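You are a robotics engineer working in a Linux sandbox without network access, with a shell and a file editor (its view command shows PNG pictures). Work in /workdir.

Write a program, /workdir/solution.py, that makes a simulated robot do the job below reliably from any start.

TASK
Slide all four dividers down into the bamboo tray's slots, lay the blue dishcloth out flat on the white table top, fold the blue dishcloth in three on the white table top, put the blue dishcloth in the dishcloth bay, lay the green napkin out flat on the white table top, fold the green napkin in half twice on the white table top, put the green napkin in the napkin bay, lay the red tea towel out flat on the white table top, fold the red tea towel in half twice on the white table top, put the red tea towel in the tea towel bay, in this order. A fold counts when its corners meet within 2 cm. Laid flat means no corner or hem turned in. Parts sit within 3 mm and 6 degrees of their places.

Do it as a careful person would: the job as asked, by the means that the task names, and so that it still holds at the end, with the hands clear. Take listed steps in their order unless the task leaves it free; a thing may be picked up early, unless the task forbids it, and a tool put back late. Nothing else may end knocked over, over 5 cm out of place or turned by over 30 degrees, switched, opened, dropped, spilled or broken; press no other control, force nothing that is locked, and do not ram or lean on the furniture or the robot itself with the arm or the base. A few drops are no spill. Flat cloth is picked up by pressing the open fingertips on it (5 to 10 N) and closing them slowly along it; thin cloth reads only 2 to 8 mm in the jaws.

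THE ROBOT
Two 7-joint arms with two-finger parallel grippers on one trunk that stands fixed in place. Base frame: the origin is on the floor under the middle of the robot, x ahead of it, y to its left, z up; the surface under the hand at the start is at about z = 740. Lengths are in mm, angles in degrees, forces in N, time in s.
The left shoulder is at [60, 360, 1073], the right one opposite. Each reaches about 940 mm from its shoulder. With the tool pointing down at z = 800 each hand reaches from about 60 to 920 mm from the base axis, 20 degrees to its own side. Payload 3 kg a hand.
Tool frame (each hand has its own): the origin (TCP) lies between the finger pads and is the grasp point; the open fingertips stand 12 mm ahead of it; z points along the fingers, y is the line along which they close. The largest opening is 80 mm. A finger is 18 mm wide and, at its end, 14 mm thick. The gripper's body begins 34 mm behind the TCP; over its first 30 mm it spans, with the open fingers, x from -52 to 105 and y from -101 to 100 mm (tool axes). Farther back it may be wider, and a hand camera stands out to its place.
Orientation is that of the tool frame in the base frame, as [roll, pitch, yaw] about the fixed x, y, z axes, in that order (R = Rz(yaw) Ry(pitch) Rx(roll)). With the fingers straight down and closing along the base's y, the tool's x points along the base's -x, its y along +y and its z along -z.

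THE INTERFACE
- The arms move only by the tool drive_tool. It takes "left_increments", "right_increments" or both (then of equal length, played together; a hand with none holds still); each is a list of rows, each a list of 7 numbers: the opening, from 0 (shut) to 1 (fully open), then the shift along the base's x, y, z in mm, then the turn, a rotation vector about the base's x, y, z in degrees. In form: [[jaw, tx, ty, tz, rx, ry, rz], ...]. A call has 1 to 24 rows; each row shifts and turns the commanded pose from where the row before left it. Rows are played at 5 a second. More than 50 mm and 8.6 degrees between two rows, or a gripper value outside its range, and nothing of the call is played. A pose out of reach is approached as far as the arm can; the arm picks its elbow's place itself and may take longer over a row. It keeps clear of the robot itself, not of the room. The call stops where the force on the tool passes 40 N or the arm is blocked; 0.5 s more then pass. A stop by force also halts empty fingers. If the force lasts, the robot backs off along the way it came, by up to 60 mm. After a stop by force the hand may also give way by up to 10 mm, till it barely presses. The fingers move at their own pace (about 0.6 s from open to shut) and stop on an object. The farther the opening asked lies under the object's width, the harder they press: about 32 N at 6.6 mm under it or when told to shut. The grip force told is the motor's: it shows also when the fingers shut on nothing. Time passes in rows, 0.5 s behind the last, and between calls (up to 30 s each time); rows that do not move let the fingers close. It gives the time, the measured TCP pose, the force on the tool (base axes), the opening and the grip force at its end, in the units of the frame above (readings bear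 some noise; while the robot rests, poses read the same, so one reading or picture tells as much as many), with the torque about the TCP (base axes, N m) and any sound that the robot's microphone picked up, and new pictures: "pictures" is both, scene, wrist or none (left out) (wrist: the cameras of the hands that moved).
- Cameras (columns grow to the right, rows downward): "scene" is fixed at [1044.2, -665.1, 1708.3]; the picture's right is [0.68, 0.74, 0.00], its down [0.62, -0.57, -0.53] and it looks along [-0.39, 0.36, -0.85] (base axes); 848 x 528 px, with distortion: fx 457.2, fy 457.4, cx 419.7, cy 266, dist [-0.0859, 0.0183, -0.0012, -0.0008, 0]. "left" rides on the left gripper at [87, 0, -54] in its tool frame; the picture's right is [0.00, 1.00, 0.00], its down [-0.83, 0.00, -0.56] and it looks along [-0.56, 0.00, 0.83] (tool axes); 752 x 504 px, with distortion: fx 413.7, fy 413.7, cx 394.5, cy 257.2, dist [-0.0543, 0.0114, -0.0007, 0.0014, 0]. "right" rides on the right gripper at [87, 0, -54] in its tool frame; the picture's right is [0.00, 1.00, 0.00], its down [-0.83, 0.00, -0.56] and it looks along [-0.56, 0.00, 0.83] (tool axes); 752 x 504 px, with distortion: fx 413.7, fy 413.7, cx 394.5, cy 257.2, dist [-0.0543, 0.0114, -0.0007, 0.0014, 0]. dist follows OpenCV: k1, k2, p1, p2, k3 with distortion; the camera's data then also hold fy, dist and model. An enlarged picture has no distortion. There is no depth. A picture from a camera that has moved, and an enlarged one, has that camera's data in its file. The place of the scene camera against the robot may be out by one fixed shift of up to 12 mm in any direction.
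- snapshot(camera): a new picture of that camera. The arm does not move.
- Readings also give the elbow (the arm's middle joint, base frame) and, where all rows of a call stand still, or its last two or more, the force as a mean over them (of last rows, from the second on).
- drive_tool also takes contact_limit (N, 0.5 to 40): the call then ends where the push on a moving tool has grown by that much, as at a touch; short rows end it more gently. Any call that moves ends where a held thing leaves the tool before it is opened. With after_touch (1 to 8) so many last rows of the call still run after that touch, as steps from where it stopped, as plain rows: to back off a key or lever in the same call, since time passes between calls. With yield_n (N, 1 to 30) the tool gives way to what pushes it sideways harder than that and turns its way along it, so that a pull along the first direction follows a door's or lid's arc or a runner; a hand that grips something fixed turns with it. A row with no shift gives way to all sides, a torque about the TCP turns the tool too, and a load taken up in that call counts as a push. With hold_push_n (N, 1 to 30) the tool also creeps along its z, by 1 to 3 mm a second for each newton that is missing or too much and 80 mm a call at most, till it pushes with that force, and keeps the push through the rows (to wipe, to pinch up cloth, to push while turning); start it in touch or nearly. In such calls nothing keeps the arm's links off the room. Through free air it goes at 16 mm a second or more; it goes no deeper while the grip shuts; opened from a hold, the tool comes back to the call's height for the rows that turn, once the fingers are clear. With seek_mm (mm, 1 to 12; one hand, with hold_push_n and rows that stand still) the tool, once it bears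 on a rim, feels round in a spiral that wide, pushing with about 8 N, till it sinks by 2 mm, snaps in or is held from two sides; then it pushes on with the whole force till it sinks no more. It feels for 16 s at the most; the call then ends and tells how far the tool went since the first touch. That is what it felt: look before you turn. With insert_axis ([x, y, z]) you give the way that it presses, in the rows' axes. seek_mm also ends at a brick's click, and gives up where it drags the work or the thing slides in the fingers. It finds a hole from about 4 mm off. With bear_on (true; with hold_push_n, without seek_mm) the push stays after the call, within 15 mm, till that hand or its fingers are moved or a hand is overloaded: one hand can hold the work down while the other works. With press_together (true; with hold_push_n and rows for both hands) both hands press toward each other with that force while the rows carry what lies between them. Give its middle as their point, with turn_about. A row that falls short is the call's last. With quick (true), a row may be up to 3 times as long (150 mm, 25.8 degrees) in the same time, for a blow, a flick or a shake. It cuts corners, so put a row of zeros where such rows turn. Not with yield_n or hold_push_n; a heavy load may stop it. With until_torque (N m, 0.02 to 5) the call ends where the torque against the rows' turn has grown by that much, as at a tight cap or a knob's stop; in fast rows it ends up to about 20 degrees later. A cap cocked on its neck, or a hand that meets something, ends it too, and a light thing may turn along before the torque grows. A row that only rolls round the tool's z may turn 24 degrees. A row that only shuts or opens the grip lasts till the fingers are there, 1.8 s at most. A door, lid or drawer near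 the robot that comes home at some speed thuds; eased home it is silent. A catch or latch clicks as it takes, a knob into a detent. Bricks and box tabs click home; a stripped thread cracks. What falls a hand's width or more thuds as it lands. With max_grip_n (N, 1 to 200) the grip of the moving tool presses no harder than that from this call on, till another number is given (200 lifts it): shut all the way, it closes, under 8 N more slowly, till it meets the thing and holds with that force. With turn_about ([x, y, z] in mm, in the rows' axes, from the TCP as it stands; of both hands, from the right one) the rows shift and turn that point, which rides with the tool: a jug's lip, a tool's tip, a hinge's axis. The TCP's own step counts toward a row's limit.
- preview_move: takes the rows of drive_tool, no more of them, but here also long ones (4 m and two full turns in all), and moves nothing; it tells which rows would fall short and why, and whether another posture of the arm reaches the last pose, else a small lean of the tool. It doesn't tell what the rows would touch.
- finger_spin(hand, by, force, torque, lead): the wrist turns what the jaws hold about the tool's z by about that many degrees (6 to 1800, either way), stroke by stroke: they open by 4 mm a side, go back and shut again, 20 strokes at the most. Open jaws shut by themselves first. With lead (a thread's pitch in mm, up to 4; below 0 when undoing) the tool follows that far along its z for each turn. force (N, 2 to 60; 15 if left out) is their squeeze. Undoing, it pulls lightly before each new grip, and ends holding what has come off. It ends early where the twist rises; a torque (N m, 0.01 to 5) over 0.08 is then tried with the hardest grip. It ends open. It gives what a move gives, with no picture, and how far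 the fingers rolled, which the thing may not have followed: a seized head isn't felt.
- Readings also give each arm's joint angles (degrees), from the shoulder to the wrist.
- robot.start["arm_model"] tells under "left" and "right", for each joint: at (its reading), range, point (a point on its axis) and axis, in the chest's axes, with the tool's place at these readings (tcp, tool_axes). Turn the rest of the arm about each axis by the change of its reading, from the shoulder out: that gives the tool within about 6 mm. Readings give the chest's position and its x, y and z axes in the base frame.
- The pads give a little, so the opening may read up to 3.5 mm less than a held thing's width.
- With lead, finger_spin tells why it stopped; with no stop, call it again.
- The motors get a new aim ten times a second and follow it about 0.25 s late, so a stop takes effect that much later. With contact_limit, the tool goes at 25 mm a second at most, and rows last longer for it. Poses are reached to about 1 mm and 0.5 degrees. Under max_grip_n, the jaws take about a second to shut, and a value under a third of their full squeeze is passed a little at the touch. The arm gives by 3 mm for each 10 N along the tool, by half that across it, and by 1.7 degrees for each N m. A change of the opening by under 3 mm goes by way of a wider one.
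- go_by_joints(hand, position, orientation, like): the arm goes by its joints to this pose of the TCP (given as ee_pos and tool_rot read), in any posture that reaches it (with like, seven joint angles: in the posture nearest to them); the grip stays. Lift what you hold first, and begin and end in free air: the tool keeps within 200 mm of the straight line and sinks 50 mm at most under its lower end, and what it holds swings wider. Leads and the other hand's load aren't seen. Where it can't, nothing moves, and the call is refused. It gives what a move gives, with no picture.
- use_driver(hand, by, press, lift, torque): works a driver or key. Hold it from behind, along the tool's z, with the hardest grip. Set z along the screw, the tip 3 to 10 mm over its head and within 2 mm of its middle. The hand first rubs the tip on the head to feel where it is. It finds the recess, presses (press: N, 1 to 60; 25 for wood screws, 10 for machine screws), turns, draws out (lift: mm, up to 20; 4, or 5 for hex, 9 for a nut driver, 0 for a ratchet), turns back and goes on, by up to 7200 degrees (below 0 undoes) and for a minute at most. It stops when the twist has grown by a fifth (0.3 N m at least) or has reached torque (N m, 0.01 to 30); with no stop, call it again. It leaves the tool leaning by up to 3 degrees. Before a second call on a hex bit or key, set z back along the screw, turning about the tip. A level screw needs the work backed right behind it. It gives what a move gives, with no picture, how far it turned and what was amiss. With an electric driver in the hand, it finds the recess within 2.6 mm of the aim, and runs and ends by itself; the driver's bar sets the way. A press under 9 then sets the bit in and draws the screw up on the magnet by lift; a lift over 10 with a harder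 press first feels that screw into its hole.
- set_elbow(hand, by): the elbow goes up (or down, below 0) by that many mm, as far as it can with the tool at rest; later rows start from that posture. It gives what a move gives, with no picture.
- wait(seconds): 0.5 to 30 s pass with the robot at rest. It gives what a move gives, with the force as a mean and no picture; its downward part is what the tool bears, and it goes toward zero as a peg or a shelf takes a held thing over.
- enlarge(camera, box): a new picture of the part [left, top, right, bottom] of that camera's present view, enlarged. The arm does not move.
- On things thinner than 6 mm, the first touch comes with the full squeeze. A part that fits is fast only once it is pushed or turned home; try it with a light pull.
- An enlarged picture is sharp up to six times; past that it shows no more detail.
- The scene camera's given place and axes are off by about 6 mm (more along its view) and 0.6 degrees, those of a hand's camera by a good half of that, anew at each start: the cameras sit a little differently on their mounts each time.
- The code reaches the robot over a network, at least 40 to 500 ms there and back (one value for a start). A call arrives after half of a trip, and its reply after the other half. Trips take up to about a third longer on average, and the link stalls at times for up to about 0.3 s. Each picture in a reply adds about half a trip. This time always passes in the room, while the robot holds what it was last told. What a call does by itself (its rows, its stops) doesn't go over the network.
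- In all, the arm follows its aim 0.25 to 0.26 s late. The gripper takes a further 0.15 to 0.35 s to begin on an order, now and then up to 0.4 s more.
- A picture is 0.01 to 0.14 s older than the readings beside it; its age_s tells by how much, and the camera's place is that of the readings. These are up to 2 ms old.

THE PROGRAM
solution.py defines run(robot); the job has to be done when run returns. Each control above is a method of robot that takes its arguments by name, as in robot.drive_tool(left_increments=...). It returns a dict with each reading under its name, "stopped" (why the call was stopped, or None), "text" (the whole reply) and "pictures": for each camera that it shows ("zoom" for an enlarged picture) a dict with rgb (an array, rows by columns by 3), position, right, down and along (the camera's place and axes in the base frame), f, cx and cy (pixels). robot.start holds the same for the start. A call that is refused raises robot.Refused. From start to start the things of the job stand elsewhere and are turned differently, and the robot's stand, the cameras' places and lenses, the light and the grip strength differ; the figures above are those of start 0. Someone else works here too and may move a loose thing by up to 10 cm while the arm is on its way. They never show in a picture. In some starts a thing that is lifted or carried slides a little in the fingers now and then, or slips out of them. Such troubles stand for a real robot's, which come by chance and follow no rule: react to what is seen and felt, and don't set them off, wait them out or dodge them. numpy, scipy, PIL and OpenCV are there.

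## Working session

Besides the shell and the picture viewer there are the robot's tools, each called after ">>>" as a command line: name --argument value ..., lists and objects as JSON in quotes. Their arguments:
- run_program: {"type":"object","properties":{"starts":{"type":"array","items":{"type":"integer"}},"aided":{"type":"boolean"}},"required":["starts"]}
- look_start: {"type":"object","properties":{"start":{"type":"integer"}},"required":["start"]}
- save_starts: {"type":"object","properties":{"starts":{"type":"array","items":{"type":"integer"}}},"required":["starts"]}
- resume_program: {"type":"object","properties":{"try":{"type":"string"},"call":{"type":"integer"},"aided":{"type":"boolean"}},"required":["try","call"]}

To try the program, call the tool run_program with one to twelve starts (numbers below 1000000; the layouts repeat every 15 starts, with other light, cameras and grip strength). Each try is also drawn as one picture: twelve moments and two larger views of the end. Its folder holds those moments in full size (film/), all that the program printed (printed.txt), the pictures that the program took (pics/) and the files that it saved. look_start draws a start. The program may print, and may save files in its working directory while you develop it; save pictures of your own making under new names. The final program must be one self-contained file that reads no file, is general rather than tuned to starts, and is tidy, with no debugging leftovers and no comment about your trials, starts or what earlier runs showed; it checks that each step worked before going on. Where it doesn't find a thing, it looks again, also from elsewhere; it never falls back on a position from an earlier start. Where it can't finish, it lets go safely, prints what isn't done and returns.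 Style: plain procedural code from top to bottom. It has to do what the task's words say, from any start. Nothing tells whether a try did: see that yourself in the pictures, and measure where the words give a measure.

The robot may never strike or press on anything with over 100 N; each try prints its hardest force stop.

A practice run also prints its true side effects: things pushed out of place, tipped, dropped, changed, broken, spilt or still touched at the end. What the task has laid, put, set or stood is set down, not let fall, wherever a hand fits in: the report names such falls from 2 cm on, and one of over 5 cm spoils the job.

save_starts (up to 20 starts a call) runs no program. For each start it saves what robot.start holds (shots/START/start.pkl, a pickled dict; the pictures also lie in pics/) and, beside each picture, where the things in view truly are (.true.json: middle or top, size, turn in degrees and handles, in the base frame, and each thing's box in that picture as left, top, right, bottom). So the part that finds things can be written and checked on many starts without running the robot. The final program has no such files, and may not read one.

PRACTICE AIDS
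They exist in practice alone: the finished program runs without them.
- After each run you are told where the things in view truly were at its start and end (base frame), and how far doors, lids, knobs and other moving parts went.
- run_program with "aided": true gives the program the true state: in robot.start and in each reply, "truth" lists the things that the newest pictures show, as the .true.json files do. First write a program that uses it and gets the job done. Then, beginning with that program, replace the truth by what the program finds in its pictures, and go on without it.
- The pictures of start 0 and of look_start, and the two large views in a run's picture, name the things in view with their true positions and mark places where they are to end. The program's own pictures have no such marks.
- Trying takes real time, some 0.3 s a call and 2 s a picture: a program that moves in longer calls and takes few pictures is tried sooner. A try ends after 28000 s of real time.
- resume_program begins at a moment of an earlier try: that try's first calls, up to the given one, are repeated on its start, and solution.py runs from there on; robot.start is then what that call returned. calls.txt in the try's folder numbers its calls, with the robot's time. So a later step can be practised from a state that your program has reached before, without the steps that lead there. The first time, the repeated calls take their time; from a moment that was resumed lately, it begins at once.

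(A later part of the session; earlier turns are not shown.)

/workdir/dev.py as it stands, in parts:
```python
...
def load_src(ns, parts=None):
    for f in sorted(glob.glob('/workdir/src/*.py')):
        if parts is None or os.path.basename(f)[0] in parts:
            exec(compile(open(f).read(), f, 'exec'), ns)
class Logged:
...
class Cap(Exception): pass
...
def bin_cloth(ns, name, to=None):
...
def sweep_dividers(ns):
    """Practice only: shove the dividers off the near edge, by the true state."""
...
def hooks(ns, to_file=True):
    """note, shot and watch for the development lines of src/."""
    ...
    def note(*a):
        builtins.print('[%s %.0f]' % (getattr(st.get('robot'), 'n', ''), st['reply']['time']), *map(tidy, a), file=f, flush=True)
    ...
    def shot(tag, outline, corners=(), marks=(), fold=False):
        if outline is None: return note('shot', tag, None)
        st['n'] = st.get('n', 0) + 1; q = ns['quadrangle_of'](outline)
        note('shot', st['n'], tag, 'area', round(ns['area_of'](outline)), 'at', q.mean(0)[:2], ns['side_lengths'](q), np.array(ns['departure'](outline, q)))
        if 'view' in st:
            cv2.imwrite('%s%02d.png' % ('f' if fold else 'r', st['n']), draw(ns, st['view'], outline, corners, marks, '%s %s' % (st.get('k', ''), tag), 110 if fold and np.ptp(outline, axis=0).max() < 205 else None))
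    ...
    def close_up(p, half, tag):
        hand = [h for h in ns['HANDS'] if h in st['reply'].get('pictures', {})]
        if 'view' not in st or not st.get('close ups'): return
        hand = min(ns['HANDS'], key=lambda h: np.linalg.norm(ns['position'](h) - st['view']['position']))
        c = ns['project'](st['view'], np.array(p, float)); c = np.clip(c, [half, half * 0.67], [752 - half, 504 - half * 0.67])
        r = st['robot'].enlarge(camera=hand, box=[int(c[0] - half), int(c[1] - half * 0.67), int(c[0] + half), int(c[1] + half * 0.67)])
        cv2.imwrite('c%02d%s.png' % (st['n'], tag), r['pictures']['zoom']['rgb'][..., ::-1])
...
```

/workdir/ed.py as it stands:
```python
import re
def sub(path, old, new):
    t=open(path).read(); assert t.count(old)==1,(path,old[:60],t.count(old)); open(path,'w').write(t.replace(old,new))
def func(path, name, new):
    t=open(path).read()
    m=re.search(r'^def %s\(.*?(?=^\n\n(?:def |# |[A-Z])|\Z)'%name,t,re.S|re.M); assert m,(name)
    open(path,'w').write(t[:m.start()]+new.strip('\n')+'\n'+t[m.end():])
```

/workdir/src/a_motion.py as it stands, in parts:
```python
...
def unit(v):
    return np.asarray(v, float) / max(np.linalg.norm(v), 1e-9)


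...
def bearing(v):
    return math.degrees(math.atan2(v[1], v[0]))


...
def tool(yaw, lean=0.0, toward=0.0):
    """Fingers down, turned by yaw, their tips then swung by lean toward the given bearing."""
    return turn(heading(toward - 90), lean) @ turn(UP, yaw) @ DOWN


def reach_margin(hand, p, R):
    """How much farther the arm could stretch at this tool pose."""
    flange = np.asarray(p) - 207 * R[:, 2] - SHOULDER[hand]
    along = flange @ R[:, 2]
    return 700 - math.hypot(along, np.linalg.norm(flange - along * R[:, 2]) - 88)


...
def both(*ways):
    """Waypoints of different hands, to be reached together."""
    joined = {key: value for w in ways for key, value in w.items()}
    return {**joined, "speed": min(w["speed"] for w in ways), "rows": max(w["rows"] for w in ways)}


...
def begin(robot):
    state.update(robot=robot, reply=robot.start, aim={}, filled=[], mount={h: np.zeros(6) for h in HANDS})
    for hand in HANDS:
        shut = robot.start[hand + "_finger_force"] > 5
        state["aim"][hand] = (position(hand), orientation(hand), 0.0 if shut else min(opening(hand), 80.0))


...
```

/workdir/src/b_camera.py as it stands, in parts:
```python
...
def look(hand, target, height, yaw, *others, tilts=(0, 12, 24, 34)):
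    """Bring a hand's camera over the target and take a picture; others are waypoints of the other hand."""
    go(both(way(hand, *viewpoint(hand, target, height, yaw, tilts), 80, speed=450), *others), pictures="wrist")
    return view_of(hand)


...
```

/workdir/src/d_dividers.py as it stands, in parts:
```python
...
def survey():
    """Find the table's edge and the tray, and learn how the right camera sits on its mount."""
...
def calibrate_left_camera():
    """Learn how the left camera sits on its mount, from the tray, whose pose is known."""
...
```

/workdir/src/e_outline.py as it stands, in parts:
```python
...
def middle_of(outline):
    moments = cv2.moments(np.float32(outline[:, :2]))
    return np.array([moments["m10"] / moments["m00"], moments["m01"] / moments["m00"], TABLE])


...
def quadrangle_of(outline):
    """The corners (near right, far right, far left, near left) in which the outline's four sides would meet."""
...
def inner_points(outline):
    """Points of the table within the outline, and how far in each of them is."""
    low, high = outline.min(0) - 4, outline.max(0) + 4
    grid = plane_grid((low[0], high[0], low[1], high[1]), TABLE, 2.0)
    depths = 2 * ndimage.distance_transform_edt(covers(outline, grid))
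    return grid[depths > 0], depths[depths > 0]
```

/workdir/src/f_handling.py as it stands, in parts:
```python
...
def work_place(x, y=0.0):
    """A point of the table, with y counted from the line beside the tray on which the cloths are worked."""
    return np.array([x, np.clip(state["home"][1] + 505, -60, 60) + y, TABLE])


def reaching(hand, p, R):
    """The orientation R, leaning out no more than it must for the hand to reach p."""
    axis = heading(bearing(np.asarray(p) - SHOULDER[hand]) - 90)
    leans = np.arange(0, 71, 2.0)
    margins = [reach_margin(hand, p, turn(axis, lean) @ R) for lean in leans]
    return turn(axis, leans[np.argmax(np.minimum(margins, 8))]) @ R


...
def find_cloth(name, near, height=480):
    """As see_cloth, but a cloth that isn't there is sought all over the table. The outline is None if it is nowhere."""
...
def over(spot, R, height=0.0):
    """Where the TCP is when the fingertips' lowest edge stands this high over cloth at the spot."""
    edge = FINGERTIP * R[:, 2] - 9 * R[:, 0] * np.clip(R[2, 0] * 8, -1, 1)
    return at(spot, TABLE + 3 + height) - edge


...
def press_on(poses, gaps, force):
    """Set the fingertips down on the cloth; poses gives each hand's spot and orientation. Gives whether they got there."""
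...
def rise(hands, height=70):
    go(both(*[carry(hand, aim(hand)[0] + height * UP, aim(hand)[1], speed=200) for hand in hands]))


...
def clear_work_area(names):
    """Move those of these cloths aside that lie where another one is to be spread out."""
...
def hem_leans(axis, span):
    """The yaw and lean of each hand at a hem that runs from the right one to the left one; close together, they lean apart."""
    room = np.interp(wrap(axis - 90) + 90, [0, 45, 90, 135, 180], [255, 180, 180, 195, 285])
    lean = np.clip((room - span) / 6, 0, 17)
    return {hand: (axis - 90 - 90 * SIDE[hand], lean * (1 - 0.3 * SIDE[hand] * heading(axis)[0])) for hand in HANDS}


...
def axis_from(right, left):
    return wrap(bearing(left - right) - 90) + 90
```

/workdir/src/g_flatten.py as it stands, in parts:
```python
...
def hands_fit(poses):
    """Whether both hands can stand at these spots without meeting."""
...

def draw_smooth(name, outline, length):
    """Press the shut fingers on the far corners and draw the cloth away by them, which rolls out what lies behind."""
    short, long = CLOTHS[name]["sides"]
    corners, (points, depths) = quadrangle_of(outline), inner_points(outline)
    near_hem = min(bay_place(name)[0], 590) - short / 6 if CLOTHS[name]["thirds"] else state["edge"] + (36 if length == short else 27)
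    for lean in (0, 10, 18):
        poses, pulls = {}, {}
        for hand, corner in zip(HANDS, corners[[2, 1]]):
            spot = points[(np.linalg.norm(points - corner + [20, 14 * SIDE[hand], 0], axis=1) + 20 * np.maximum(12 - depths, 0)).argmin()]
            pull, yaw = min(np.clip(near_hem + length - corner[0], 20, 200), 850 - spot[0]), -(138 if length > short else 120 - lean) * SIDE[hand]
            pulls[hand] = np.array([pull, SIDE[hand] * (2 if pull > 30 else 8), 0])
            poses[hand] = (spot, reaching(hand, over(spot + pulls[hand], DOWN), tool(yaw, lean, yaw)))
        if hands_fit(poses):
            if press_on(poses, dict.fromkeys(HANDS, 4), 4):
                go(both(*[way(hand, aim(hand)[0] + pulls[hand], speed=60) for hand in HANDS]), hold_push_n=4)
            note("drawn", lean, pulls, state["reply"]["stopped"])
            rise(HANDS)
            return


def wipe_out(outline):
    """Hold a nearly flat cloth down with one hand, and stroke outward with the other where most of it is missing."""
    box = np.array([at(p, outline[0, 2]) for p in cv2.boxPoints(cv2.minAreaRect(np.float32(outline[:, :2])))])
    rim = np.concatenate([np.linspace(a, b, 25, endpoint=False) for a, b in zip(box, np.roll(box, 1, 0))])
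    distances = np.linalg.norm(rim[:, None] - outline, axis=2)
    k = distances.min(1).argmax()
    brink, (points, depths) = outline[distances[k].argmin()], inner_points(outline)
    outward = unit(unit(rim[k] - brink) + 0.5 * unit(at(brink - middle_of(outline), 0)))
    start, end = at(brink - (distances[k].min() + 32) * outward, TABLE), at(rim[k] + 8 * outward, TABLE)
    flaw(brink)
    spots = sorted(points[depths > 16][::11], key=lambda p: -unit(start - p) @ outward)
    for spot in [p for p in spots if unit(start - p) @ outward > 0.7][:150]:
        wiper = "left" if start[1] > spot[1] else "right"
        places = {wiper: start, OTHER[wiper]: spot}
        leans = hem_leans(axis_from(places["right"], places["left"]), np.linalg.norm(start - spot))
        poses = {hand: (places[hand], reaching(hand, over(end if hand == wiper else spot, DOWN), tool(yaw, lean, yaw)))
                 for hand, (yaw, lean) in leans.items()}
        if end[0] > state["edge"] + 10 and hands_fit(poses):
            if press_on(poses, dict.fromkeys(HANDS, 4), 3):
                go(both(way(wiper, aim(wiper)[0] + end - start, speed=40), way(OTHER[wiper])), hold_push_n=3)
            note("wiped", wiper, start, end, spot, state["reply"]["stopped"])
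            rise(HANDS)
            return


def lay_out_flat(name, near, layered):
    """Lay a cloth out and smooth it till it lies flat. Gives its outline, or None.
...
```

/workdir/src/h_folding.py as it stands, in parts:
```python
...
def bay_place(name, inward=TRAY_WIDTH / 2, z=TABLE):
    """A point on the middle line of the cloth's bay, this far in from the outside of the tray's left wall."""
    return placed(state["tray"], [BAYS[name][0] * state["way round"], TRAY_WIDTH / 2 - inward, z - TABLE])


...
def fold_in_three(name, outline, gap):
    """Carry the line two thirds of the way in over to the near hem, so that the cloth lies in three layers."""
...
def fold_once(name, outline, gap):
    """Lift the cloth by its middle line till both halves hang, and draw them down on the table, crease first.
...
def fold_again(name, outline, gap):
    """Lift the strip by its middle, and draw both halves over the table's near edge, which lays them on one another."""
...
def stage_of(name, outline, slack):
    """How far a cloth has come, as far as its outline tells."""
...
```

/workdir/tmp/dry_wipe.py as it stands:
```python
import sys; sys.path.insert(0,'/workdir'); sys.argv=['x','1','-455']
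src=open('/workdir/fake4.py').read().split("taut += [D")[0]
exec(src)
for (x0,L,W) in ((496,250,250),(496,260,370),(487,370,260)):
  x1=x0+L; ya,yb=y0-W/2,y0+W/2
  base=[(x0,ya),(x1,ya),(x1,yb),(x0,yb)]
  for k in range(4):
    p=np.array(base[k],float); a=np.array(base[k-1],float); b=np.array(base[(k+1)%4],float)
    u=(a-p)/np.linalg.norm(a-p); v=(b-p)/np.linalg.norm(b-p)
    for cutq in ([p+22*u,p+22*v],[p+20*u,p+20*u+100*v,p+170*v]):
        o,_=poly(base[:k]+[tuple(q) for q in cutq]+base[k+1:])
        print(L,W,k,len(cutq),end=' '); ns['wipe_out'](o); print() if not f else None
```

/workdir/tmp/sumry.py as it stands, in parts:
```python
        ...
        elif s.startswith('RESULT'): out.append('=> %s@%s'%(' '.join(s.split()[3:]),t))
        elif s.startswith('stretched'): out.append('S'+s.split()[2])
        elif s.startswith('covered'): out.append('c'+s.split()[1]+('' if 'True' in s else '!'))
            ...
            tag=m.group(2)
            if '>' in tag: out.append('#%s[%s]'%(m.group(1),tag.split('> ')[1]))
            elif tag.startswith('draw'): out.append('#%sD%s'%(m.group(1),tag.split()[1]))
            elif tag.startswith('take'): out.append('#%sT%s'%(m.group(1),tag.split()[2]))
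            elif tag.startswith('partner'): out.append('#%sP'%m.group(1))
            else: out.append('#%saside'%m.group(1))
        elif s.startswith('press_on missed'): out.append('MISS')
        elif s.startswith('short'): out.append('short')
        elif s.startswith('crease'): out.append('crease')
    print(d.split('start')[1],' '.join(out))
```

```bash
cd /workdir && cat > tmp/e3.py <<'E'
import sys; sys.path.insert(0,'/workdir')
from ed import sub, func
G='src/g_flatten.py'
func(G,'draw_smooth','''
def stroking(hand, start, end, yaw, lean):
    """The spot and orientation for a stroke of the shut fingers that keeps the gripper's body off the table, or None."""
    farthest = max(start, end, key=lambda p: np.linalg.norm(p - SHOULDER[hand]))
    body = np.array([(x, side * y, -34) for x, y in ((-32, 100), (32, 100), (105, 30)) for side in (-1, 1)])
    for angle in (yaw, -138 * SIDE[hand], -160 * SIDE[hand]):
        R = reaching(hand, over(farthest, DOWN), tool(angle, lean, angle))
        if (body @ R[2]).min() > -7 and reach_margin(hand, over(farthest, R), R) > 0:
            return start, R
    return None


def draw_smooth(name, outline, length):
    """Press the shut fingers on the far corners and draw the cloth away by them, which rolls out what lies behind."""
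    short = CLOTHS[name]["sides"][0]
    corners, (points, depths) = quadrangle_of(outline), inner_points(outline)
    near_hem = min(bay_place(name)[0], 590) - short / 6 if CLOTHS[name]["thirds"] else state["edge"] + (36 if length == short else 27)
    for lean in (0, 10, 18):
        poses, pulls = {}, {}
        for hand, corner in zip(HANDS, corners[[2, 1]]):
            spot = points[(np.linalg.norm(points - corner + [20, 14 * SIDE[hand], 0], axis=1) + 20 * np.maximum(12 - depths, 0)).argmin()]
            pull = min(np.clip(near_hem + length - corner[0], 20, 200), 850 - spot[0])
            pulls[hand] = np.array([pull, SIDE[hand] * (2 if pull > 30 else 8), 0])
            poses[hand] = stroking(hand, spot, spot + pulls[hand], (lean - 120) * SIDE[hand], lean)
        if hands_fit(poses):
            if press_on(poses, dict.fromkeys(HANDS, 4), 4):
                go(both(*[way(hand, aim(hand)[0] + pulls[hand], speed=60) for hand in HANDS]), hold_push_n=4)
            note("drawn", lean, pulls, state["reply"]["stopped"])
            rise(HANDS)
            return
''')
sub(G,'''    spots = sorted(points[depths > 16][::11], key=lambda p: -unit(start - p) @ outward)
    for spot in [p for p in spots if unit(start - p) @ outward > 0.7][:150]:
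        wiper = "left" if start[1] > spot[1] else "right"
        places = {wiper: start, OTHER[wiper]: spot}
        leans = hem_leans(axis_from(places["right"], places["left"]), np.linalg.norm(start - spot))
        poses = {hand: (places[hand], reaching(hand, over(end if hand == wiper else spot, DOWN), tool(yaw, lean, yaw)))
                 for hand, (yaw, lean) in leans.items()}
''','''    spots = [p for p in points[depths > 16][::71] if unit(start - p) @ outward > 0.5 and np.linalg.norm(start - p) > 130]
    for spot in sorted(spots, key=lambda p: -unit(start - p) @ outward):
        wiper = "left" if start[1] > spot[1] else "right"
        leans = hem_leans(bearing(SIDE[wiper] * (start - spot)), np.linalg.norm(start - spot))
        poses = {wiper: stroking(wiper, start, end, *leans[wiper]), OTHER[wiper]: stroking(OTHER[wiper], spot, spot, *leans[OTHER[wiper]])}
''')
E
python3 tmp/e3.py; time python3 tmp/dry_wipe.py 2>&1 | cut -c1-220; python3 fake4.py 2 -455 p | grep "drawn\|LOW\|OUT";  python3 fake4.py 2 -555 p | grep "drawn\|LOW\|OUT"
```

```text
250 250 0 2 [ 0] wiped right [541.7 -31.4 740. ] [490.2 -80.5 740. ] [712. 135. 740.] None
250 250 0 3 [ 0] wiped right [515.7  -5.9 740. ] [493.3 -82.5 740. ] [574. 151. 740.] None
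250 250 1 2 [ 0] wiped right [702.4 -29.3 740. ] [751.5 -80.8 740. ] [536. 141. 740.] None
250 250 1 3 [ 0] wiped right [676.9 -55.3 740. ] [753.5 -77.7 740. ] [520.  55. 740.] None
250 250 2 2 [ 0] wiped left [700.3 131.4 740. ] [751.8 180.5 740. ] [526. -37. 740.] None
250 250 2 3 [ 0] wiped left [726.3 105.9 740. ] [748.7 182.5 740. ] [678. -35. 740.] None
250 250 3 2 [ 0] wiped left [541.7 131.4 740. ] [490.2 180.5 740. ] [694. -15. 740.] None
250 250 3 3 [ 0] wiped left [565.1 155.3 740. ] [488.5 177.7 740. ] [730.  41. 740.] None
260 370 0 2 [ 0] wiped right [539.6 -89.4 740. ] [ 490.6 -140.9  740. ] [738. 127. 740.] None
260 370 0 3 [ 0] wiped right [512.6 -64.9 740. ] [ 493.8 -142.7  740. ] [590. 201. 740.] None
260 370 1 2 [ 0] wiped right [714.6 -87.4 740. ] [ 761.2 -141.1  740. ] [576.  77. 740.] None
260 370 1 3 [ 0] wiped right [ 687.9 -112.7  740. ] [ 763.4 -138.1  740. ] [518.  -3. 740.] None
260 370 2 2 [ 0] wiped left [712.4 189.4 740. ] [761.4 240.9 740. ] [548.   9. 740.] None
260 370 2 3 [ 0] wiped left [739.4 164.9 740. ] [758.2 242.7 740. ] [690.  -5. 740.] None
260 370 3 2 [ 0] wiped left [539.6 189.4 740. ] [490.6 240.9 740. ] [654.  65. 740.] None
260 370 3 3 [ 0] wiped left [564.1 212.7 740. ] [488.6 238.1 740. ] [740. 111. 740.] None
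370 260 0 2 [ 0] wiped right [532.6 -36.4 740. ] [481.1 -85.4 740. ] [741. 156. 740.] None
370 260 0 3 [ 0] wiped right [509.3 -11.9 740. ] [483.9 -87.4 740. ] [565. 120. 740.] None
370 260 1 2 370 260 1 3 370 260 2 2 [ 0] wiped left [809.4 138.6 740. ] [863.1 185.2 740. ] [593. -48. 740.] None
370 260 2 3 [ 0] wiped left [834.7 111.9 740. ] [860.1 187.4 740. ] [777. -62. 740.] None
370 260 3 2 [ 0] wiped left [534.6 138.6 740. ] [480.9 185.2 740. ] [729. -26. 740.] None
370 260 3 3 [ 0] wiped left [557.1 163.4 740. ] [479.3 182.2 740. ] [773.  66. 740.] None
[ 0] drawn 0 {'left': array([82.,  2.,  0.]), 'right': array([82., -2.,  0.])} None
[ 0] drawn 0 {'left': array([82.,  2.,  0.]), 'right': array([82., -2.,  0.])} None
real	0m8.614s
user	0m7.952s
sys	0m0.234s
```

```bash
cd /workdir && cat > exp8.py <<'E'
import sys, time, os, traceback
sys.path.insert(0, '/workdir')
import dev
dev.load_src(globals()); dev.hooks(globals())
def inspect(name, near, tag):
    outline, _ = find_cloth(name, near, 400)
    shown = stage_of(name, outline, 1.0)
    shot('%s > %s' % (tag, shown), outline, marks=quadrangle_of(outline), fold=True)
    close_up(middle_of(outline), 0.62 * np.ptp(outline, axis=0).max() + 40, 't')
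    return outline, shown
def cycles(robot, name, k):
    near, layered = work_place(700, 250), False
    for cycle in range(9):
        state.update({'bias': (2, 5, 8)[(k // 2 + cycle) % 3], 'sweep': (0, 30)[(k // 2 + cycle) % 2], 'low': 2 if name[0] == 'g' else 4,
                      'lay speed': (200, 450)[(k // 4 + cycle) % 2]})
        note('VARIANT', {v: state[v] for v in ('bias', 'sweep', 'lay speed')})
        outline = lay_out_flat(name, near, layered); layered = True
        if outline is None: return
        robot.cap += 70
        shot('crumpled > flat', outline, marks=quadrangle_of(outline), fold=True)
        if name[0] == 'b':
            outline, shown = inspect(name, fold_in_three(name, outline, 49), 'flat')
        else:
            outline, shown = inspect(name, fold_once(name, outline, 42), 'flat')
            if shown == 'folded once':
                outline, shown = inspect(name, fold_again(name, outline, 56), 'folded once')
                corner = quadrangle_of(outline)[0]
                look('right', corner + [25, 25, 0], 170, 45, tilts=(48,)); close_up(corner + [35, 35, 0], 230, 'o')
        robot.cap -= 70
        near = middle_of(outline)
def run(robot):
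    robot = dev.Logged(robot); begin(robot)
    k = state['k'] = int(os.getcwd().split('start')[-1])
    names = list(CLOTHS); n = 0 if k % 12 >= 10 else 1 + k % 2; name = names[n]
    state['watched'] = ('lifted', 'down'); state['close ups'] = True
    try:
        survey(); state['home'] = state['tray'].copy()
        dev.sweep_dividers(globals())
        calibrate_left_camera()
        for other in names[:n]: dev.bin_cloth(globals(), other)
        robot.cap = 640
        note('CLOTH', name)
        clear_work_area(names[n + 1:])
        cycles(robot, name, k)
    except dev.Cap:
        note('CAPPED')
    except Exception:
        note(traceback.format_exc())
E
cp exp8.py solution.py; python3 - <<'E'
import re
t=open('/workdir/tmp/sumry.py').read()
t=t.replace("""elif s.startswith('stretched'): out.append('S'+s.split()[2])""","""elif s.startswith('stretched'): out.append('S'+s.split()[2]+('!' if min(map(float,re.findall(r'\\[([-\\d.]+), ([-\\d.]+)\\]',s)[0]))<0.8 else ''))
        elif s.startswith('held'): out.append('' if min(map(float,re.findall(r"': \\[([-\\d.]+),",s)))>0.8 else 'lost')
        elif s.startswith('VARIANT'): out.append('\\n      V%s@%s'%(re.findall(r': (\\d+)',s),t))
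        elif s.startswith('wiped'): out.append('wiped')""")
t=t.replace("""elif tag.startswith('partner'): out.append('#%sP'%m.group(1))""","""elif tag.startswith('partner'): out.append('#%sP'%m.group(1))
            elif tag.startswith('apex'): out.append('#%sA'%m.group(1))
            elif tag.startswith('wipe'): out.append('#%sW%s'%(m.group(1),tag.split()[1]))""")
t=t.replace("out.append('#%s[%s]'%(m.group(1),tag.split('> ')[1]))","out.append('#%s[%s@%s]'%(m.group(1),tag.split('> ')[1],t))").replace("' '.join(out)","' '.join(filter(None,out))")
open('/workdir/tmp/sumry.py','w').write(t)
E
python3 -c "
import ast;ast.parse(open('/workdir/solution.py').read())"
```

```text
(no output)
```

>>> run_program --starts '[120,121,122,123,124,125,126,127,128,129,130,131]' --aided true

```text
start 120: the program ran to its end; ended at 404 s after 150 calls; force stops 3, the hardest at 46 N; side effects: wl divider0 on the floor; wl divider1 on the floor; wl divider2 on the floor; wl napkin on the floor; picture: runs/033_start120/film.png
truly, at the start (base frame, mm): tray divider middle [514.0, -163.0, 760.0], turned -85.0 degrees; tray divider middle [582.0, -229.0, 760.0], turned -83.0 degrees; tray divider middle [654.0, -225.0, 760.0], turned -91.0 degrees; tray divider middle [829.0, -235.0, 760.0], turned 128.0 degrees; blue dishcloth middle [560.0, 104.0, 755.0]; white table top top [820.0, -200.0, 740.0], turned -90.0 degrees; dishcloth bay top [575.0, -555.0, 745.0], turned -90.0 degrees; green napkin middle [815.0, 99.0, 756.0]; napkin bay top [725.0, -555.0, 745.0], turned -90.0 degrees; red tea towel middle [696.0, 326.0, 766.0]; tea towel bay top [902.0, -555.0, 745.0], turned -90.0 degrees; bamboo drawer tray middle [752.0, -555.0, 763.0], turned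 -90.0 degrees
truly, at the end (base frame, mm): tray divider middle [422.0, -161.0, 6.0], turned -104.0 degrees; tray divider middle [502.0, -244.0, 6.0], turned -103.0 degrees; tray divider middle [368.0, -227.0, 12.0], turned -104.0 degrees; tray divider middle [835.0, -251.0, 746.0], turned 121.0 degrees; blue dishcloth middle [567.0, -806.0, 767.0]; white table top top [820.0, -200.0, 740.0], turned -90.0 degrees; dishcloth bay top [575.0, -555.0, 745.0], turned -90.0 degrees; green napkin middle [481.0, -33.0, 20.0]; napkin bay top [725.0, -555.0, 745.0], turned -90.0 degrees; red tea towel middle [696.0, 326.0, 766.0]; tea towel bay top [902.0, -555.0, 745.0], turned -90.0 degrees

start 121: the program ran to its end; ended at 643 s after 221 calls; force stops 1, the hardest at 40 N; side effects: wl divider0 on the floor; wl divider1 on the floor; wl divider2 on the floor; wl towel is still touched; picture: runs/033_start121/film.png
truly, at the start (base frame, mm): tray divider middle [525.0, -196.0, 760.0], turned 85.0 degrees; tray divider middle [595.0, -228.0, 760.0], turned -86.0 degrees; tray divider middle [659.0, -128.0, 760.0], turned -90.0 degrees; tray divider middle [874.0, -220.0, 760.0], turned 86.0 degrees; blue dishcloth middle [569.0, 85.0, 755.0]; white table top top [820.0, -200.0, 740.0], turned -90.0 degrees; dishcloth bay top [575.0, -555.0, 745.0], turned -90.0 degrees; green napkin middle [833.0, 88.0, 758.0]; napkin bay top [725.0, -555.0, 745.0], turned -90.0 degrees; red tea towel middle [669.0, 342.0, 758.0]; tea towel bay top [902.0, -555.0, 745.0], turned -90.0 degrees; bamboo drawer tray middle [752.0, -555.0, 763.0], turned -90.0 degrees
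truly, at the end (base frame, mm): tray divider middle [289.0, -201.0, 6.0], turned 121.0 degrees; tray divider middle [199.0, -159.0, 16.0], turned -126.0 degrees; tray divider middle [394.0, -113.0, 6.0], turned -79.0 degrees; tray divider middle [829.0, -218.0, 746.0], turned 84.0 degrees; blue dishcloth middle [552.0, -798.0, 767.0]; white table top top [820.0, -200.0, 740.0], turned -90.0 degrees; dishcloth bay top [575.0, -555.0, 745.0], turned -90.0 degrees; green napkin middle [734.0, -816.0, 765.0]; napkin bay top [725.0, -555.0, 745.0], turned -90.0 degrees; red tea towel middle [515.0, -60.0, 747.0]; tea towel bay top [902.0, -555.0, 745.0], turned -90.0 degrees

start 122: the program ran to its end; ended at 233 s after 94 calls; force stops 3, the hardest at 55 N; side effects: wl napkin on the floor; picture: runs/033_start122/film.png
truly, at the start (base frame, mm): tray divider middle [552.0, -233.0, 760.0], turned -100.0 degrees; tray divider middle [643.0, -226.0, 760.0], turned -91.0 degrees; tray divider middle [706.0, -232.0, 760.0], turned -77.0 degrees; tray divider middle [844.0, -189.0, 760.0], turned 68.0 degrees; blue dishcloth middle [557.0, 93.0, 754.0]; white table top top [820.0, -200.0, 740.0], turned -90.0 degrees; dishcloth bay top [575.0, -555.0, 745.0], turned -90.0 degrees; green napkin middle [814.0, 87.0, 755.0]; napkin bay top [725.0, -555.0, 745.0], turned -90.0 degrees; red tea towel middle [684.0, 306.0, 759.0]; tea towel bay top [902.0, -555.0, 745.0], turned -90.0 degrees; bamboo drawer tray middle [752.0, -555.0, 763.0], turned -90.0 degrees
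truly, at the end (base frame, mm): tray divider middle [546.0, -232.0, 746.0], turned -106.0 degrees; tray divider middle [629.0, -225.0, 746.0], turned -89.0 degrees; tray divider middle [686.0, -238.0, 746.0], turned -83.0 degrees; tray divider middle [818.0, -181.0, 746.0], turned 67.0 degrees; blue dishcloth middle [560.0, -806.0, 763.0]; white table top top [820.0, -200.0, 740.0], turned -90.0 degrees; dishcloth bay top [575.0, -555.0, 745.0], turned -90.0 degrees; green napkin middle [478.0, -75.0, 12.0]; napkin bay top [725.0, -555.0, 745.0], turned -90.0 degrees; red tea towel middle [684.0, 306.0, 759.0]; tea towel bay top [902.0, -555.0, 745.0], turned -90.0 degrees

start 123: the program ran to its end; ended at 644 s after 211 calls; force stops 2, the hardest at 40 N; side effects: wl divider0 on the floor; wl divider1 on the floor; wl towel is still touched; picture: runs/033_start123/film.png
truly, at the start (base frame, mm): tray divider middle [541.0, -120.0, 760.0], turned -78.0 degrees; tray divider middle [614.0, -92.0, 760.0], turned -92.0 degrees; tray divider middle [669.0, -19.0, 760.0], turned 87.0 degrees; tray divider middle [838.0, -93.0, 760.0], turned -64.0 degrees; blue dishcloth middle [570.0, 202.0, 756.0]; white table top top [820.0, -100.0, 740.0], turned -90.0 degrees; dishcloth bay top [575.0, -455.0, 745.0], turned -90.0 degrees; green napkin middle [791.0, 194.0, 757.0]; napkin bay top [725.0, -455.0, 745.0], turned -90.0 degrees; red tea towel middle [697.0, 456.0, 760.0]; tea towel bay top [902.0, -455.0, 745.0], turned -90.0 degrees; bamboo drawer tray middle [752.0, -455.0, 763.0], turned -90.0 degrees
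truly, at the end (base frame, mm): tray divider middle [646.0, -17.0, 746.0], turned 89.0 degrees; tray divider middle [778.0, -97.0, 746.0], turned -73.0 degrees; blue dishcloth middle [568.0, -710.0, 768.0]; white table top top [820.0, -100.0, 740.0], turned -90.0 degrees; dishcloth bay top [575.0, -455.0, 745.0], turned -90.0 degrees; green napkin middle [713.0, -728.0, 756.0]; napkin bay top [725.0, -455.0, 745.0], turned -90.0 degrees; red tea towel middle [734.0, 40.0, 752.0]; tea towel bay top [902.0, -455.0, 745.0], turned -90.0 degrees; bamboo drawer tray middle [752.0, -455.0, 763.0], turned -90.0 degrees

start 124: the program ran to its end; ended at 383 s after 155 calls; force stops 4, the hardest at 56 N; side effects: wl napkin on the floor; picture: runs/033_start124/film.png
truly, at the start (base frame, mm): tray divider middle [543.0, -125.0, 760.0], turned 101.0 degrees; tray divider middle [653.0, -8.0, 760.0], turned -85.0 degrees; tray divider middle [880.0, -132.0, 760.0], turned 75.0 degrees; tray divider middle [764.0, -117.0, 760.0], turned -99.0 degrees; blue dishcloth middle [558.0, 220.0, 754.0]; white table top top [820.0, -100.0, 740.0], turned -90.0 degrees; dishcloth bay top [575.0, -455.0, 745.0], turned -90.0 degrees; green napkin middle [827.0, 188.0, 755.0]; napkin bay top [725.0, -455.0, 745.0], turned -90.0 degrees; red tea towel middle [676.0, 466.0, 760.0]; tea towel bay top [902.0, -455.0, 745.0], turned -90.0 degrees; bamboo drawer tray middle [752.0, -455.0, 763.0], turned -90.0 degrees
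truly, at the end (base frame, mm): tray divider middle [561.0, -130.0, 746.0], turned 89.0 degrees; tray divider middle [809.0, -34.0, 746.0], turned -105.0 degrees; tray divider middle [880.0, -132.0, 760.0], turned 75.0 degrees; tray divider middle [826.0, -131.0, 746.0], turned -106.0 degrees; blue dishcloth middle [564.0, -703.0, 762.0]; white table top top [820.0, -100.0, 740.0], turned -90.0 degrees; dishcloth bay top [575.0, -455.0, 745.0], turned -90.0 degrees; green napkin middle [474.0, 54.0, 14.0]; napkin bay top [725.0, -455.0, 745.0], turned -90.0 degrees; red tea towel middle [676.0, 466.0, 760.0]; tea towel bay top [902.0, -455.0, 745.0], turned -90.0 degrees; bamboo drawer tray middle [752.0, -455.0, 763.0], turned -90.0 degrees

start 125: the program ran to its end; ended at 641 s after 219 calls; force stops 5, the hardest at 40 N; side effects: wl towel is still touched; picture: runs/033_start125/film.png
truly, at the start (base frame, mm): tray divider middle [511.0, -106.0, 760.0], turned -91.0 degrees; tray divider middle [818.0, -99.0, 760.0], turned 80.0 degrees; tray divider middle [674.0, -126.0, 760.0], turned -80.0 degrees; tray divider middle [758.0, -97.0, 760.0], turned -88.0 degrees; blue dishcloth middle [561.0, 207.0, 754.0]; white table top top [820.0, -100.0, 740.0], turned -90.0 degrees; dishcloth bay top [575.0, -455.0, 745.0], turned -90.0 degrees; green napkin middle [839.0, 221.0, 756.0]; napkin bay top [725.0, -455.0, 745.0], turned -90.0 degrees; red tea towel middle [704.0, 440.0, 760.0]; tea towel bay top [902.0, -455.0, 745.0], turned -90.0 degrees; bamboo drawer tray middle [752.0, -455.0, 763.0], turned -90.0 degrees
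truly, at the end (base frame, mm): tray divider middle [491.0, -115.0, 746.0], turned -98.0 degrees; tray divider middle [892.0, -114.0, 746.0], turned 74.0 degrees; tray divider middle [797.0, -149.0, 746.0], turned -106.0 degrees; tray divider middle [850.0, -112.0, 746.0], turned -106.0 degrees; blue dishcloth middle [552.0, -705.0, 765.0]; white table top top [820.0, -100.0, 740.0], turned -90.0 degrees; dishcloth bay top [575.0, -456.0, 745.0], turned -90.0 degrees; green napkin middle [733.0, -718.0, 757.0]; red tea towel middle [683.0, 4.0, 753.0]; tea towel bay top [902.0, -455.0, 745.0], turned -90.0 degrees; bamboo drawer tray middle [752.0, -455.0, 763.0], turned -90.0 degrees

start 126: the program ran to its end; ended at 681 s after 242 calls; force stops 8, the hardest at 57 N; side effects: wl divider0 on the floor; wl divider1 on the floor; wl napkin on the floor; picture: runs/033_start126/film.png
truly, at the start (base frame, mm): tray divider middle [546.0, -111.0, 760.0], turned -90.0 degrees; tray divider middle [592.0, -90.0, 760.0], turned -86.0 degrees; tray divider middle [672.0, -117.0, 760.0], turned 106.0 degrees; tray divider middle [787.0, -122.0, 760.0], turned 94.0 degrees; blue dishcloth middle [570.0, 202.0, 756.0]; white table top top [820.0, -100.0, 740.0], turned -90.0 degrees; dishcloth bay top [575.0, -455.0, 745.0], turned -90.0 degrees; green napkin middle [791.0, 194.0, 757.0]; napkin bay top [725.0, -455.0, 745.0], turned -90.0 degrees; red tea towel middle [682.0, 435.0, 761.0]; tea towel bay top [902.0, -455.0, 745.0], turned -90.0 degrees; bamboo drawer tray middle [752.0, -455.0, 763.0], turned -90.0 degrees
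truly, at the end (base frame, mm): tray divider middle [332.0, -81.0, 6.0], turned -90.0 degrees; tray divider middle [378.0, -111.0, 6.0], turned -90.0 degrees; tray divider middle [759.0, -143.0, 746.0], turned 78.0 degrees; tray divider middle [805.0, -137.0, 746.0], turned 79.0 degrees; blue dishcloth middle [567.0, -705.0, 764.0]; white table top top [820.0, -100.0, 740.0], turned -90.0 degrees; dishcloth bay top [575.0, -455.0, 745.0], turned -90.0 degrees; green napkin middle [469.0, 46.0, 9.0]; napkin bay top [725.0, -455.0, 745.0], turned -90.0 degrees; red tea towel middle [682.0, 435.0, 761.0]; tea towel bay top [902.0, -455.0, 745.0], turned -90.0 degrees; bamboo drawer tray middle [752.0, -455.0, 763.0], turned -90.0 degrees

start 127: the program ran to its end; ended at 640 s after 235 calls; force stops 8, the hardest at 41 N; side effects: wl towel is still touched; picture: runs/033_start127/film.png
truly, at the start (base frame, mm): tray divider middle [542.0, -163.0, 760.0], turned -100.0 degrees; tray divider middle [637.0, -81.0, 760.0], turned -93.0 degrees; tray divider middle [835.0, -141.0, 760.0], turned -89.0 degrees; tray divider middle [715.0, -115.0, 760.0], turned -91.0 degrees; blue dishcloth middle [554.0, 134.0, 755.0]; white table top top [820.0, -150.0, 740.0], turned -90.0 degrees; dishcloth bay top [575.0, -505.0, 745.0], turned -90.0 degrees; green napkin middle [803.0, 166.0, 759.0]; napkin bay top [725.0, -505.0, 745.0], turned -90.0 degrees; red tea towel middle [648.0, 387.0, 761.0]; tea towel bay top [902.0, -505.0, 745.0], turned -90.0 degrees; bamboo drawer tray middle [752.0, -505.0, 763.0], turned -90.0 degrees
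truly, at the end (base frame, mm): tray divider middle [509.0, -161.0, 746.0], turned -98.0 degrees; tray divider middle [620.0, -48.0, 746.0], turned -89.0 degrees; tray divider middle [872.0, -149.0, 746.0], turned -109.0 degrees; tray divider middle [682.0, -114.0, 746.0], turned -92.0 degrees; blue dishcloth middle [561.0, -770.0, 764.0]; white table top top [820.0, -150.0, 740.0], turned -90.0 degrees; dishcloth bay top [575.0, -505.0, 745.0], turned -90.0 degrees; green napkin middle [720.0, -301.0, 755.0]; napkin bay top [725.0, -505.0, 745.0], turned -90.0 degrees; red tea towel middle [754.0, -27.0, 758.0]; tea towel bay top [902.0, -505.0, 745.0], turned -90.0 degrees; bamboo drawer tray middle [752.0, -505.0, 763.0], turned -90.0 degrees

start 128: the program ran to its end; ended at 641 s after 257 calls; force stops 3, the hardest at 40 N; side effects: wl divider0 on the floor; wl divider1 on the floor; wl divider2 on the floor; picture: runs/033_start128/film.png
truly, at the start (base frame, mm): tray divider middle [537.0, -195.0, 760.0], turned -102.0 degrees; tray divider middle [627.0, -202.0, 760.0], turned -96.0 degrees; tray divider middle [675.0, -210.0, 760.0], turned -90.0 degrees; tray divider middle [869.0, -225.0, 760.0], turned -109.0 degrees; blue dishcloth middle [570.0, 102.0, 756.0]; white table top top [820.0, -200.0, 740.0], turned -90.0 degrees; dishcloth bay top [575.0, -555.0, 745.0], turned -90.0 degrees; green napkin middle [791.0, 94.0, 757.0]; napkin bay top [725.0, -555.0, 745.0], turned -90.0 degrees; red tea towel middle [736.0, 334.0, 761.0]; tea towel bay top [902.0, -555.0, 745.0], turned -90.0 degrees
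truly, at the end (base frame, mm): tray divider middle [314.0, -192.0, 6.0], turned -59.0 degrees; tray divider middle [517.0, -184.0, 6.0], turned -95.0 degrees; tray divider middle [413.0, -213.0, 12.0], turned -83.0 degrees; tray divider middle [825.0, -218.0, 746.0], turned -112.0 degrees; blue dishcloth middle [566.0, -809.0, 761.0]; white table top top [820.0, -200.0, 740.0], turned -90.0 degrees; dishcloth bay top [575.0, -555.0, 745.0], turned -90.0 degrees; green napkin middle [618.0, -81.0, 742.0]; napkin bay top [725.0, -555.0, 745.0], turned -90.0 degrees; red tea towel middle [736.0, 334.0, 761.0]; tea towel bay top [902.0, -555.0, 745.0], turned -90.0 degrees; bamboo drawer tray middle [752.0, -555.0, 763.0], turned -90.0 degrees

start 129: the program ran to its end; ended at 643 s after 239 calls; force stops 5, the hardest at 40 N; side effects: wl divider0 on the floor; wl divider1 on the floor; wl towel is still touched; picture: runs/033_start129/film.png
truly, at the start (base frame, mm): tray divider middle [658.0, -6.0, 760.0], turned 97.0 degrees; tray divider middle [600.0, -85.0, 760.0], turned -89.0 degrees; tray divider middle [865.0, -127.0, 760.0], turned 106.0 degrees; tray divider middle [730.0, -85.0, 760.0], turned -93.0 degrees; blue dishcloth middle [555.0, 194.0, 754.0]; white table top top [820.0, -100.0, 740.0], turned -90.0 degrees; dishcloth bay top [575.0, -455.0, 745.0], turned -90.0 degrees; green napkin middle [791.0, 194.0, 757.0]; napkin bay top [725.0, -455.0, 745.0], turned -90.0 degrees; red tea towel middle [705.0, 430.0, 760.0]; tea towel bay top [902.0, -455.0, 745.0], turned -90.0 degrees; bamboo drawer tray middle [752.0, -455.0, 763.0], turned -90.0 degrees
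truly, at the end (base frame, mm): tray divider middle [375.0, 24.0, 6.0], turned 92.0 degrees; tray divider middle [269.0, -24.0, 6.0], turned -113.0 degrees; tray divider middle [878.0, -136.0, 746.0], turned 95.0 degrees; tray divider middle [789.0, -76.0, 746.0], turned -89.0 degrees; blue dishcloth middle [559.0, -702.0, 763.0]; white table top top [820.0, -100.0, 740.0], turned -90.0 degrees; dishcloth bay top [575.0, -455.0, 745.0], turned -90.0 degrees; green napkin middle [729.0, -717.0, 758.0]; napkin bay top [725.0, -455.0, 745.0], turned -90.0 degrees; red tea towel middle [619.0, 44.0, 743.0]; tea towel bay top [902.0, -455.0, 745.0], turned -90.0 degrees; bamboo drawer tray middle [752.0, -455.0, 763.0], turned -90.0 degrees

start 130: the program ran to its end; ended at 662 s after 258 calls; force stops 3, the hardest at 40 N; side effects: wl divider0 on the floor; wl divider2 on the floor; picture: runs/033_start130/film.png
truly, at the start (base frame, mm): tray divider middle [531.0, -115.0, 760.0], turned 73.0 degrees; tray divider middle [626.0, -103.0, 760.0], turned -93.0 degrees; tray divider middle [681.0, -104.0, 760.0], turned -89.0 degrees; tray divider middle [745.0, -119.0, 760.0], turned 98.0 degrees; blue dishcloth middle [570.0, 202.0, 756.0]; white table top top [820.0, -100.0, 740.0], turned -90.0 degrees; dishcloth bay top [575.0, -455.0, 745.0], turned -90.0 degrees; green napkin middle [803.0, 169.0, 753.0]; napkin bay top [725.0, -455.0, 745.0], turned -90.0 degrees; red tea towel middle [734.0, 408.0, 758.0]; tea towel bay top [902.0, -455.0, 745.0], turned -90.0 degrees; bamboo drawer tray middle [752.0, -455.0, 763.0], turned -90.0 degrees
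truly, at the end (base frame, mm): tray divider middle [350.0, -104.0, 6.0], turned 87.0 degrees; tray divider middle [-17.0, -235.0, 52.0], turned 26.0 degrees; tray divider middle [568.0, -103.0, 6.0], turned -53.0 degrees; tray divider middle [800.0, -135.0, 746.0], turned 68.0 degrees; blue dishcloth middle [571.0, 50.0, 750.0]; white table top top [820.0, -100.0, 740.0], turned -90.0 degrees; dishcloth bay top [575.0, -455.0, 745.0], turned -90.0 degrees; green napkin middle [894.0, 392.0, 756.0]; napkin bay top [725.0, -455.0, 745.0], turned -90.0 degrees; red tea towel middle [734.0, 408.0, 758.0]; tea towel bay top [902.0, -455.0, 745.0], turned -90.0 degrees; bamboo drawer tray middle [752.0, -455.0, 763.0], turned -90.0 degrees

start 131: the program ran to its end; ended at 642 s after 260 calls; force stops 1, the hardest at 40 N; side effects: wl divider0 on the floor; wl divider1 on the floor; wl divider2 on the floor; wl divider3 on the floor; wl cloth is still touched; picture: runs/033_start131/film.png
truly, at the start (base frame, mm): tray divider middle [757.0, -124.0, 760.0], turned -69.0 degrees; tray divider middle [559.0, -124.0, 760.0], turned 106.0 degrees; tray divider middle [675.0, -110.0, 760.0], turned -90.0 degrees; tray divider middle [643.0, -96.0, 760.0], turned -91.0 degrees; blue dishcloth middle [570.0, 202.0, 756.0]; white table top top [820.0, -100.0, 740.0], turned -90.0 degrees; dishcloth bay top [575.0, -455.0, 745.0], turned -90.0 degrees; green napkin middle [791.0, 194.0, 757.0]; napkin bay top [725.0, -455.0, 745.0], turned -90.0 degrees; red tea towel middle [743.0, 432.0, 761.0]; tea towel bay top [902.0, -455.0, 745.0], turned -90.0 degrees; bamboo drawer tray middle [752.0, -455.0, 763.0], turned -90.0 degrees
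truly, at the end (base frame, mm): tray divider middle [259.0, -137.0, 6.0], turned 75.0 degrees; tray divider middle [243.0, -108.0, 17.0], turned -98.0 degrees; blue dishcloth middle [697.0, 41.0, 974.0]; white table top top [820.0, -100.0, 740.0], turned -90.0 degrees; dishcloth bay top [575.0, -455.0, 745.0], turned -90.0 degrees; green napkin middle [887.0, 401.0, 758.0]; napkin bay top [725.0, -455.0, 745.0], turned -90.0 degrees; red tea towel middle [743.0, 432.0, 761.0]; tea towel bay top [902.0, -455.0, 745.0], turned -90.0 degrees; bamboo drawer tray middle [752.0, -455.0, 763.0], turned -90.0 degrees
```

```bash
cd /workdir; python3 tmp/sumry.py 033; for s in 120 122 124 126; do echo == $s; grep -v "^\[.*pinch" runs/033_start$s/notes.txt | tail -8 | cut -c1-220; done
```

```text
120 
   green@65: 
      V['2', '0', '200']@69 #1T0.26 (l) #2P (r) S334 #3A (l42) S181 c1.0 #4D0.68 #5T0.91 (l,r) S200 c1.0 #6D0.72 #7W0.97 wiped #8T0.89 (r) #9P (l) S210 c1.0 #10D0.73 #11[flat@325] (l42,r42) #12[folded once@352] (l56,r56) !!TypeError: 'NoneType' object is not subscriptable
121 
   red@91: 
      V['2', '0', '200']@91 #1T0.25 (l,r) S313 c0.97 #2T0.51 (l,r) S266 c1.0 #3D0.62 #4D0.85 #5T0.86 (l) #6P (r) S434 #7A (l) S313 c1.0 #8D0.80 #9[flat@327] (l42,r42) #10[folded once@354] (l56,r56) short #11[folded@390] 
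      V['5', '30', '450']@394 #12T0.26 (r42) #13P (l) S191 c0.52 #14P (r42) S202 c0.45 #15P (l) S277 c0.44 #16P (r42) S392 #17A (l) S291
122 
   green@61: 
      V['5', '30', '200']@65 #1T0.28 (l,r) S323 #2A (l42) S184 c1.0 #3D0.71 #4W0.96 wiped #5[flat@160] (l42,r42) #6[folded once@185] (l56,r56) !!TypeError: 'NoneType' object is not subscriptable
123 
   red@99: 
      V['5', '30', '200']@99 #1T0.20 (l) #2P (r) S335 c0.26 #3P (l42x) lost #4P (l42) S428 #5A (r) S190 c0.67 #6P (r42x) lost #7P (r42) S219 c0.36 #8P (l) S358 c0.11 #9P (r42x) lost #10P (r42x) lost #11P (r42x) lost #12P (r42) S335 c0.17 #13T0.20 (r70) #14P (l) #15P (r42) S434
124 short short 
   green@76: 
      V['8', '0', '450']@80 #1T0.35 (l) #2P (r) S331 #3A (l42x) lost #4A (l42) S197 c0.14 #5P (l) S210 c1.0 #6D0.73 #7W1.00 wiped #8T0.90 (l,r) S200 c1.0 #9D0.70 #10[flat@312] (l42,r42) #11[folded once@337] (l56,r56) short !!TypeError: 'NoneType' object is not subscriptable
125 
   red@91: 
      V['8', '0', '450']@91 #1T0.19 (l) #2P (r) S372 #3P (l) S431 #4A (r) S321 c0.33 #5P (r42) S360 c0.14 #6P (l) S354 c0.83! #7P (r42) S338 c0.35 #8T0.27 (r70) #9P (l) #10P (r42x) lost #11P (r42) S398 #12A (l) S261 c0.93 #13D0.63 #14W0.99 wiped #15W0.93 wiped #16T0.88 (r) #17P
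126 
   green@72: 
      V['2', '30', '450']@77 #1T0.32 (l) #2P (r) S262 #3P (l) S235 c0.2 #4P (r) S244 c0.11 #5P (l42) S205 c0.16 #6P (r) S268 #7P (l42) S197 c1.0 #8D0.66 #9T0.89 (lx,r) lost #10P (l) S332 #11A (r42) S182 c1.0 #12D0.70 #13W0.98 wiped #14T0.92 (l,r) S193 c0.97 #15D0.65 #16[flat@595] (l42,r42) #17[folded once@627] (l56,r56) !!TypeError: 'NoneType' object is not subscriptable
127 
   red@89: 
      V['2', '30', '450']@89 #1T0.23 (l) #2P (r) S432 #3A (l) S432 #4A (l) S436 #5A (l) S527 #6A (l) S501 #7A (l) S576 #8T0.26 (l70) #9P (r) #10P (l42) S431 #11A (r) S197 c1.0 #12D0.83 #13D1.01 #14[flat@494] (l42,r42) #15[crumpled@528] 
      V['5', '0', '200']@528 #16T0.50 (l42x) lost #17T0.50 (l42) #18P (r) S434 #19A (lx) lost #20A (l) lost #21A
128 
   green@66: 
      V['5', '0', '200']@70 #1T0.31 (l,r) S332 #2A (r42) S249 #3P (r) S332 #4A (l42) S183! #5P (l) S337 #6A (r42) S188 c0.99 #7D0.77 #8W0.95 wiped #9T0.83 (l,r) S197 c1.0 #10D0.78 #11W1.00 wiped #12W0.93 wiped #13T0.93 (l,r) S212 c1.0 #14D0.71 #15[flat@420] (l42,r42) #16[crumpled@451] 
      V['8', '30', '450']@451 #17T0.48 (l42) #18P (r) S335 #19A (l42x) lost #20A (l42) S172 c0.8 #21D0.61 #22T0.93 (l,r) S228 c1.0 #23D0.79 #24W0.99
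129 
   red@90: 
      V['5', '0', '200']@90 #1T0.20 (l) #2P (r) S395 #3A (l) short S199 c1.0 #4D0.78 #5D0.91 #6T0.91 (l,r) S247 c1.0 #7D0.85 #8D1.00 #9W0.99 wiped #10T0.94 (l) #11P (r) S313 c0.7 #12P (l42) S365 #13P (r) S338 c0.99 #14D0.80 #15D0.99 #16W1.00 wiped #17T0.92 (l42,r42) S306 c0.97 #18D0.76 #19W1.04 wiped #20T0.90 (l42,r42) S290 c0.87 #21D0.68 #22W0.97 wiped
130 
   blue@52: #1aside (l70) 
      V['8', '30', '200']@80 #2T0.45 (l) #3P (r) S336 #4A (l49) S203 c1.0 #5D0.74 #6[flat@191] (l49,r49) #7[crumpled@217] 
      V['2', '0', '450']@217 #8T0.36 (l49) #9P (r) S206 c0.79 #10D0.60 #11[flat@305] (l49,r49) #12[crumpled@332] 
      V['5', '30', '200']@332 #13T0.37 (r49) #14P (l) S207 c0.0 #15P (r49) S183 c0.56 #16P (l) S282 #17P (r49) S320 #18A (l49) S153 c0.98 #19D0.67 #20W0.97 wiped #21T0.90 (l,r) S191 c1.0 #22D0.77 #23[flat@636] (l49,r49) #24[folded@661] 
      V['8', '0', '450']@661
131 
   blue@35: #1aside (l70) 
      V['8', '30', '200']@61 #2T0.44 (l) #3P (r) S333 #4A (l49) S183 c1.0 #5D0.73 #6[flat@171] (l49,r49) #7[folded@196] 
      V['2', '0', '450']@196 #8T0.33 (r49) #9P (l) S276 #10P (r49) S326 #11A (l49) S153 c1.0 #12D0.65 #13W0.94 wiped #14T0.88 (l,r) S184 c1.0 #15D0.77 #16[flat@401] (l49,r49) #17[folded@425] 
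      V['5', '30', '200']@425 #18T0.34 (l49) #19P (r) S328 #20A (l49) S170 c1.0 #21D0.74 #22[flat@530] (l49,r49) #23[folded@554] 
      V['8', '0', '450']@554 #24T0.35 (r49) #25P (l) S283 #26P (r49) S321
== 120
       ~~~~~~~~~^^^^^^^^^^^^^^^^^^^^^^^^^
  File "/workdir/src/h_folding.py", line 161, in fits_size
    corners = quadrangle_of(outline)
  File "/workdir/src/e_outline.py", line 93, in quadrangle_of
    box = np.array([at(p, outline[0, 2]) for p in cv2.boxPoints(cv2.minAreaRect(np.float32(outline[:, :2])))])
                                                                                           ~~~~~~~^^^^^^^
TypeError: 'NoneType' object is not subscriptable

== 122
       ~~~~~~~~~^^^^^^^^^^^^^^^^^^^^^^^^^
  File "/workdir/src/h_folding.py", line 161, in fits_size
    corners = quadrangle_of(outline)
  File "/workdir/src/e_outline.py", line 93, in quadrangle_of
    box = np.array([at(p, outline[0, 2]) for p in cv2.boxPoints(cv2.minAreaRect(np.float32(outline[:, :2])))])
                                                                                           ~~~~~~~^^^^^^^
TypeError: 'NoneType' object is not subscriptable

== 124
       ~~~~~~~~~^^^^^^^^^^^^^^^^^^^^^^^^^
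  File "/workdir/src/h_folding.py", line 161, in fits_size
    corners = quadrangle_of(outline)
  File "/workdir/src/e_outline.py", line 93, in quadrangle_of
    box = np.array([at(p, outline[0, 2]) for p in cv2.boxPoints(cv2.minAreaRect(np.float32(outline[:, :2])))])
                                                                                           ~~~~~~~^^^^^^^
TypeError: 'NoneType' object is not subscriptable

== 126
       ~~~~~~~~~^^^^^^^^^^^^^^^^^^^^^^^^^
  File "/workdir/src/h_folding.py", line 161, in fits_size
    corners = quadrangle_of(outline)
  File "/workdir/src/e_outline.py", line 93, in quadrangle_of
    box = np.array([at(p, outline[0, 2]) for p in cv2.boxPoints(cv2.minAreaRect(np.float32(outline[:, :2])))])
                                                                                           ~~~~~~~^^^^^^^
TypeError: 'NoneType' object is not subscriptable
```

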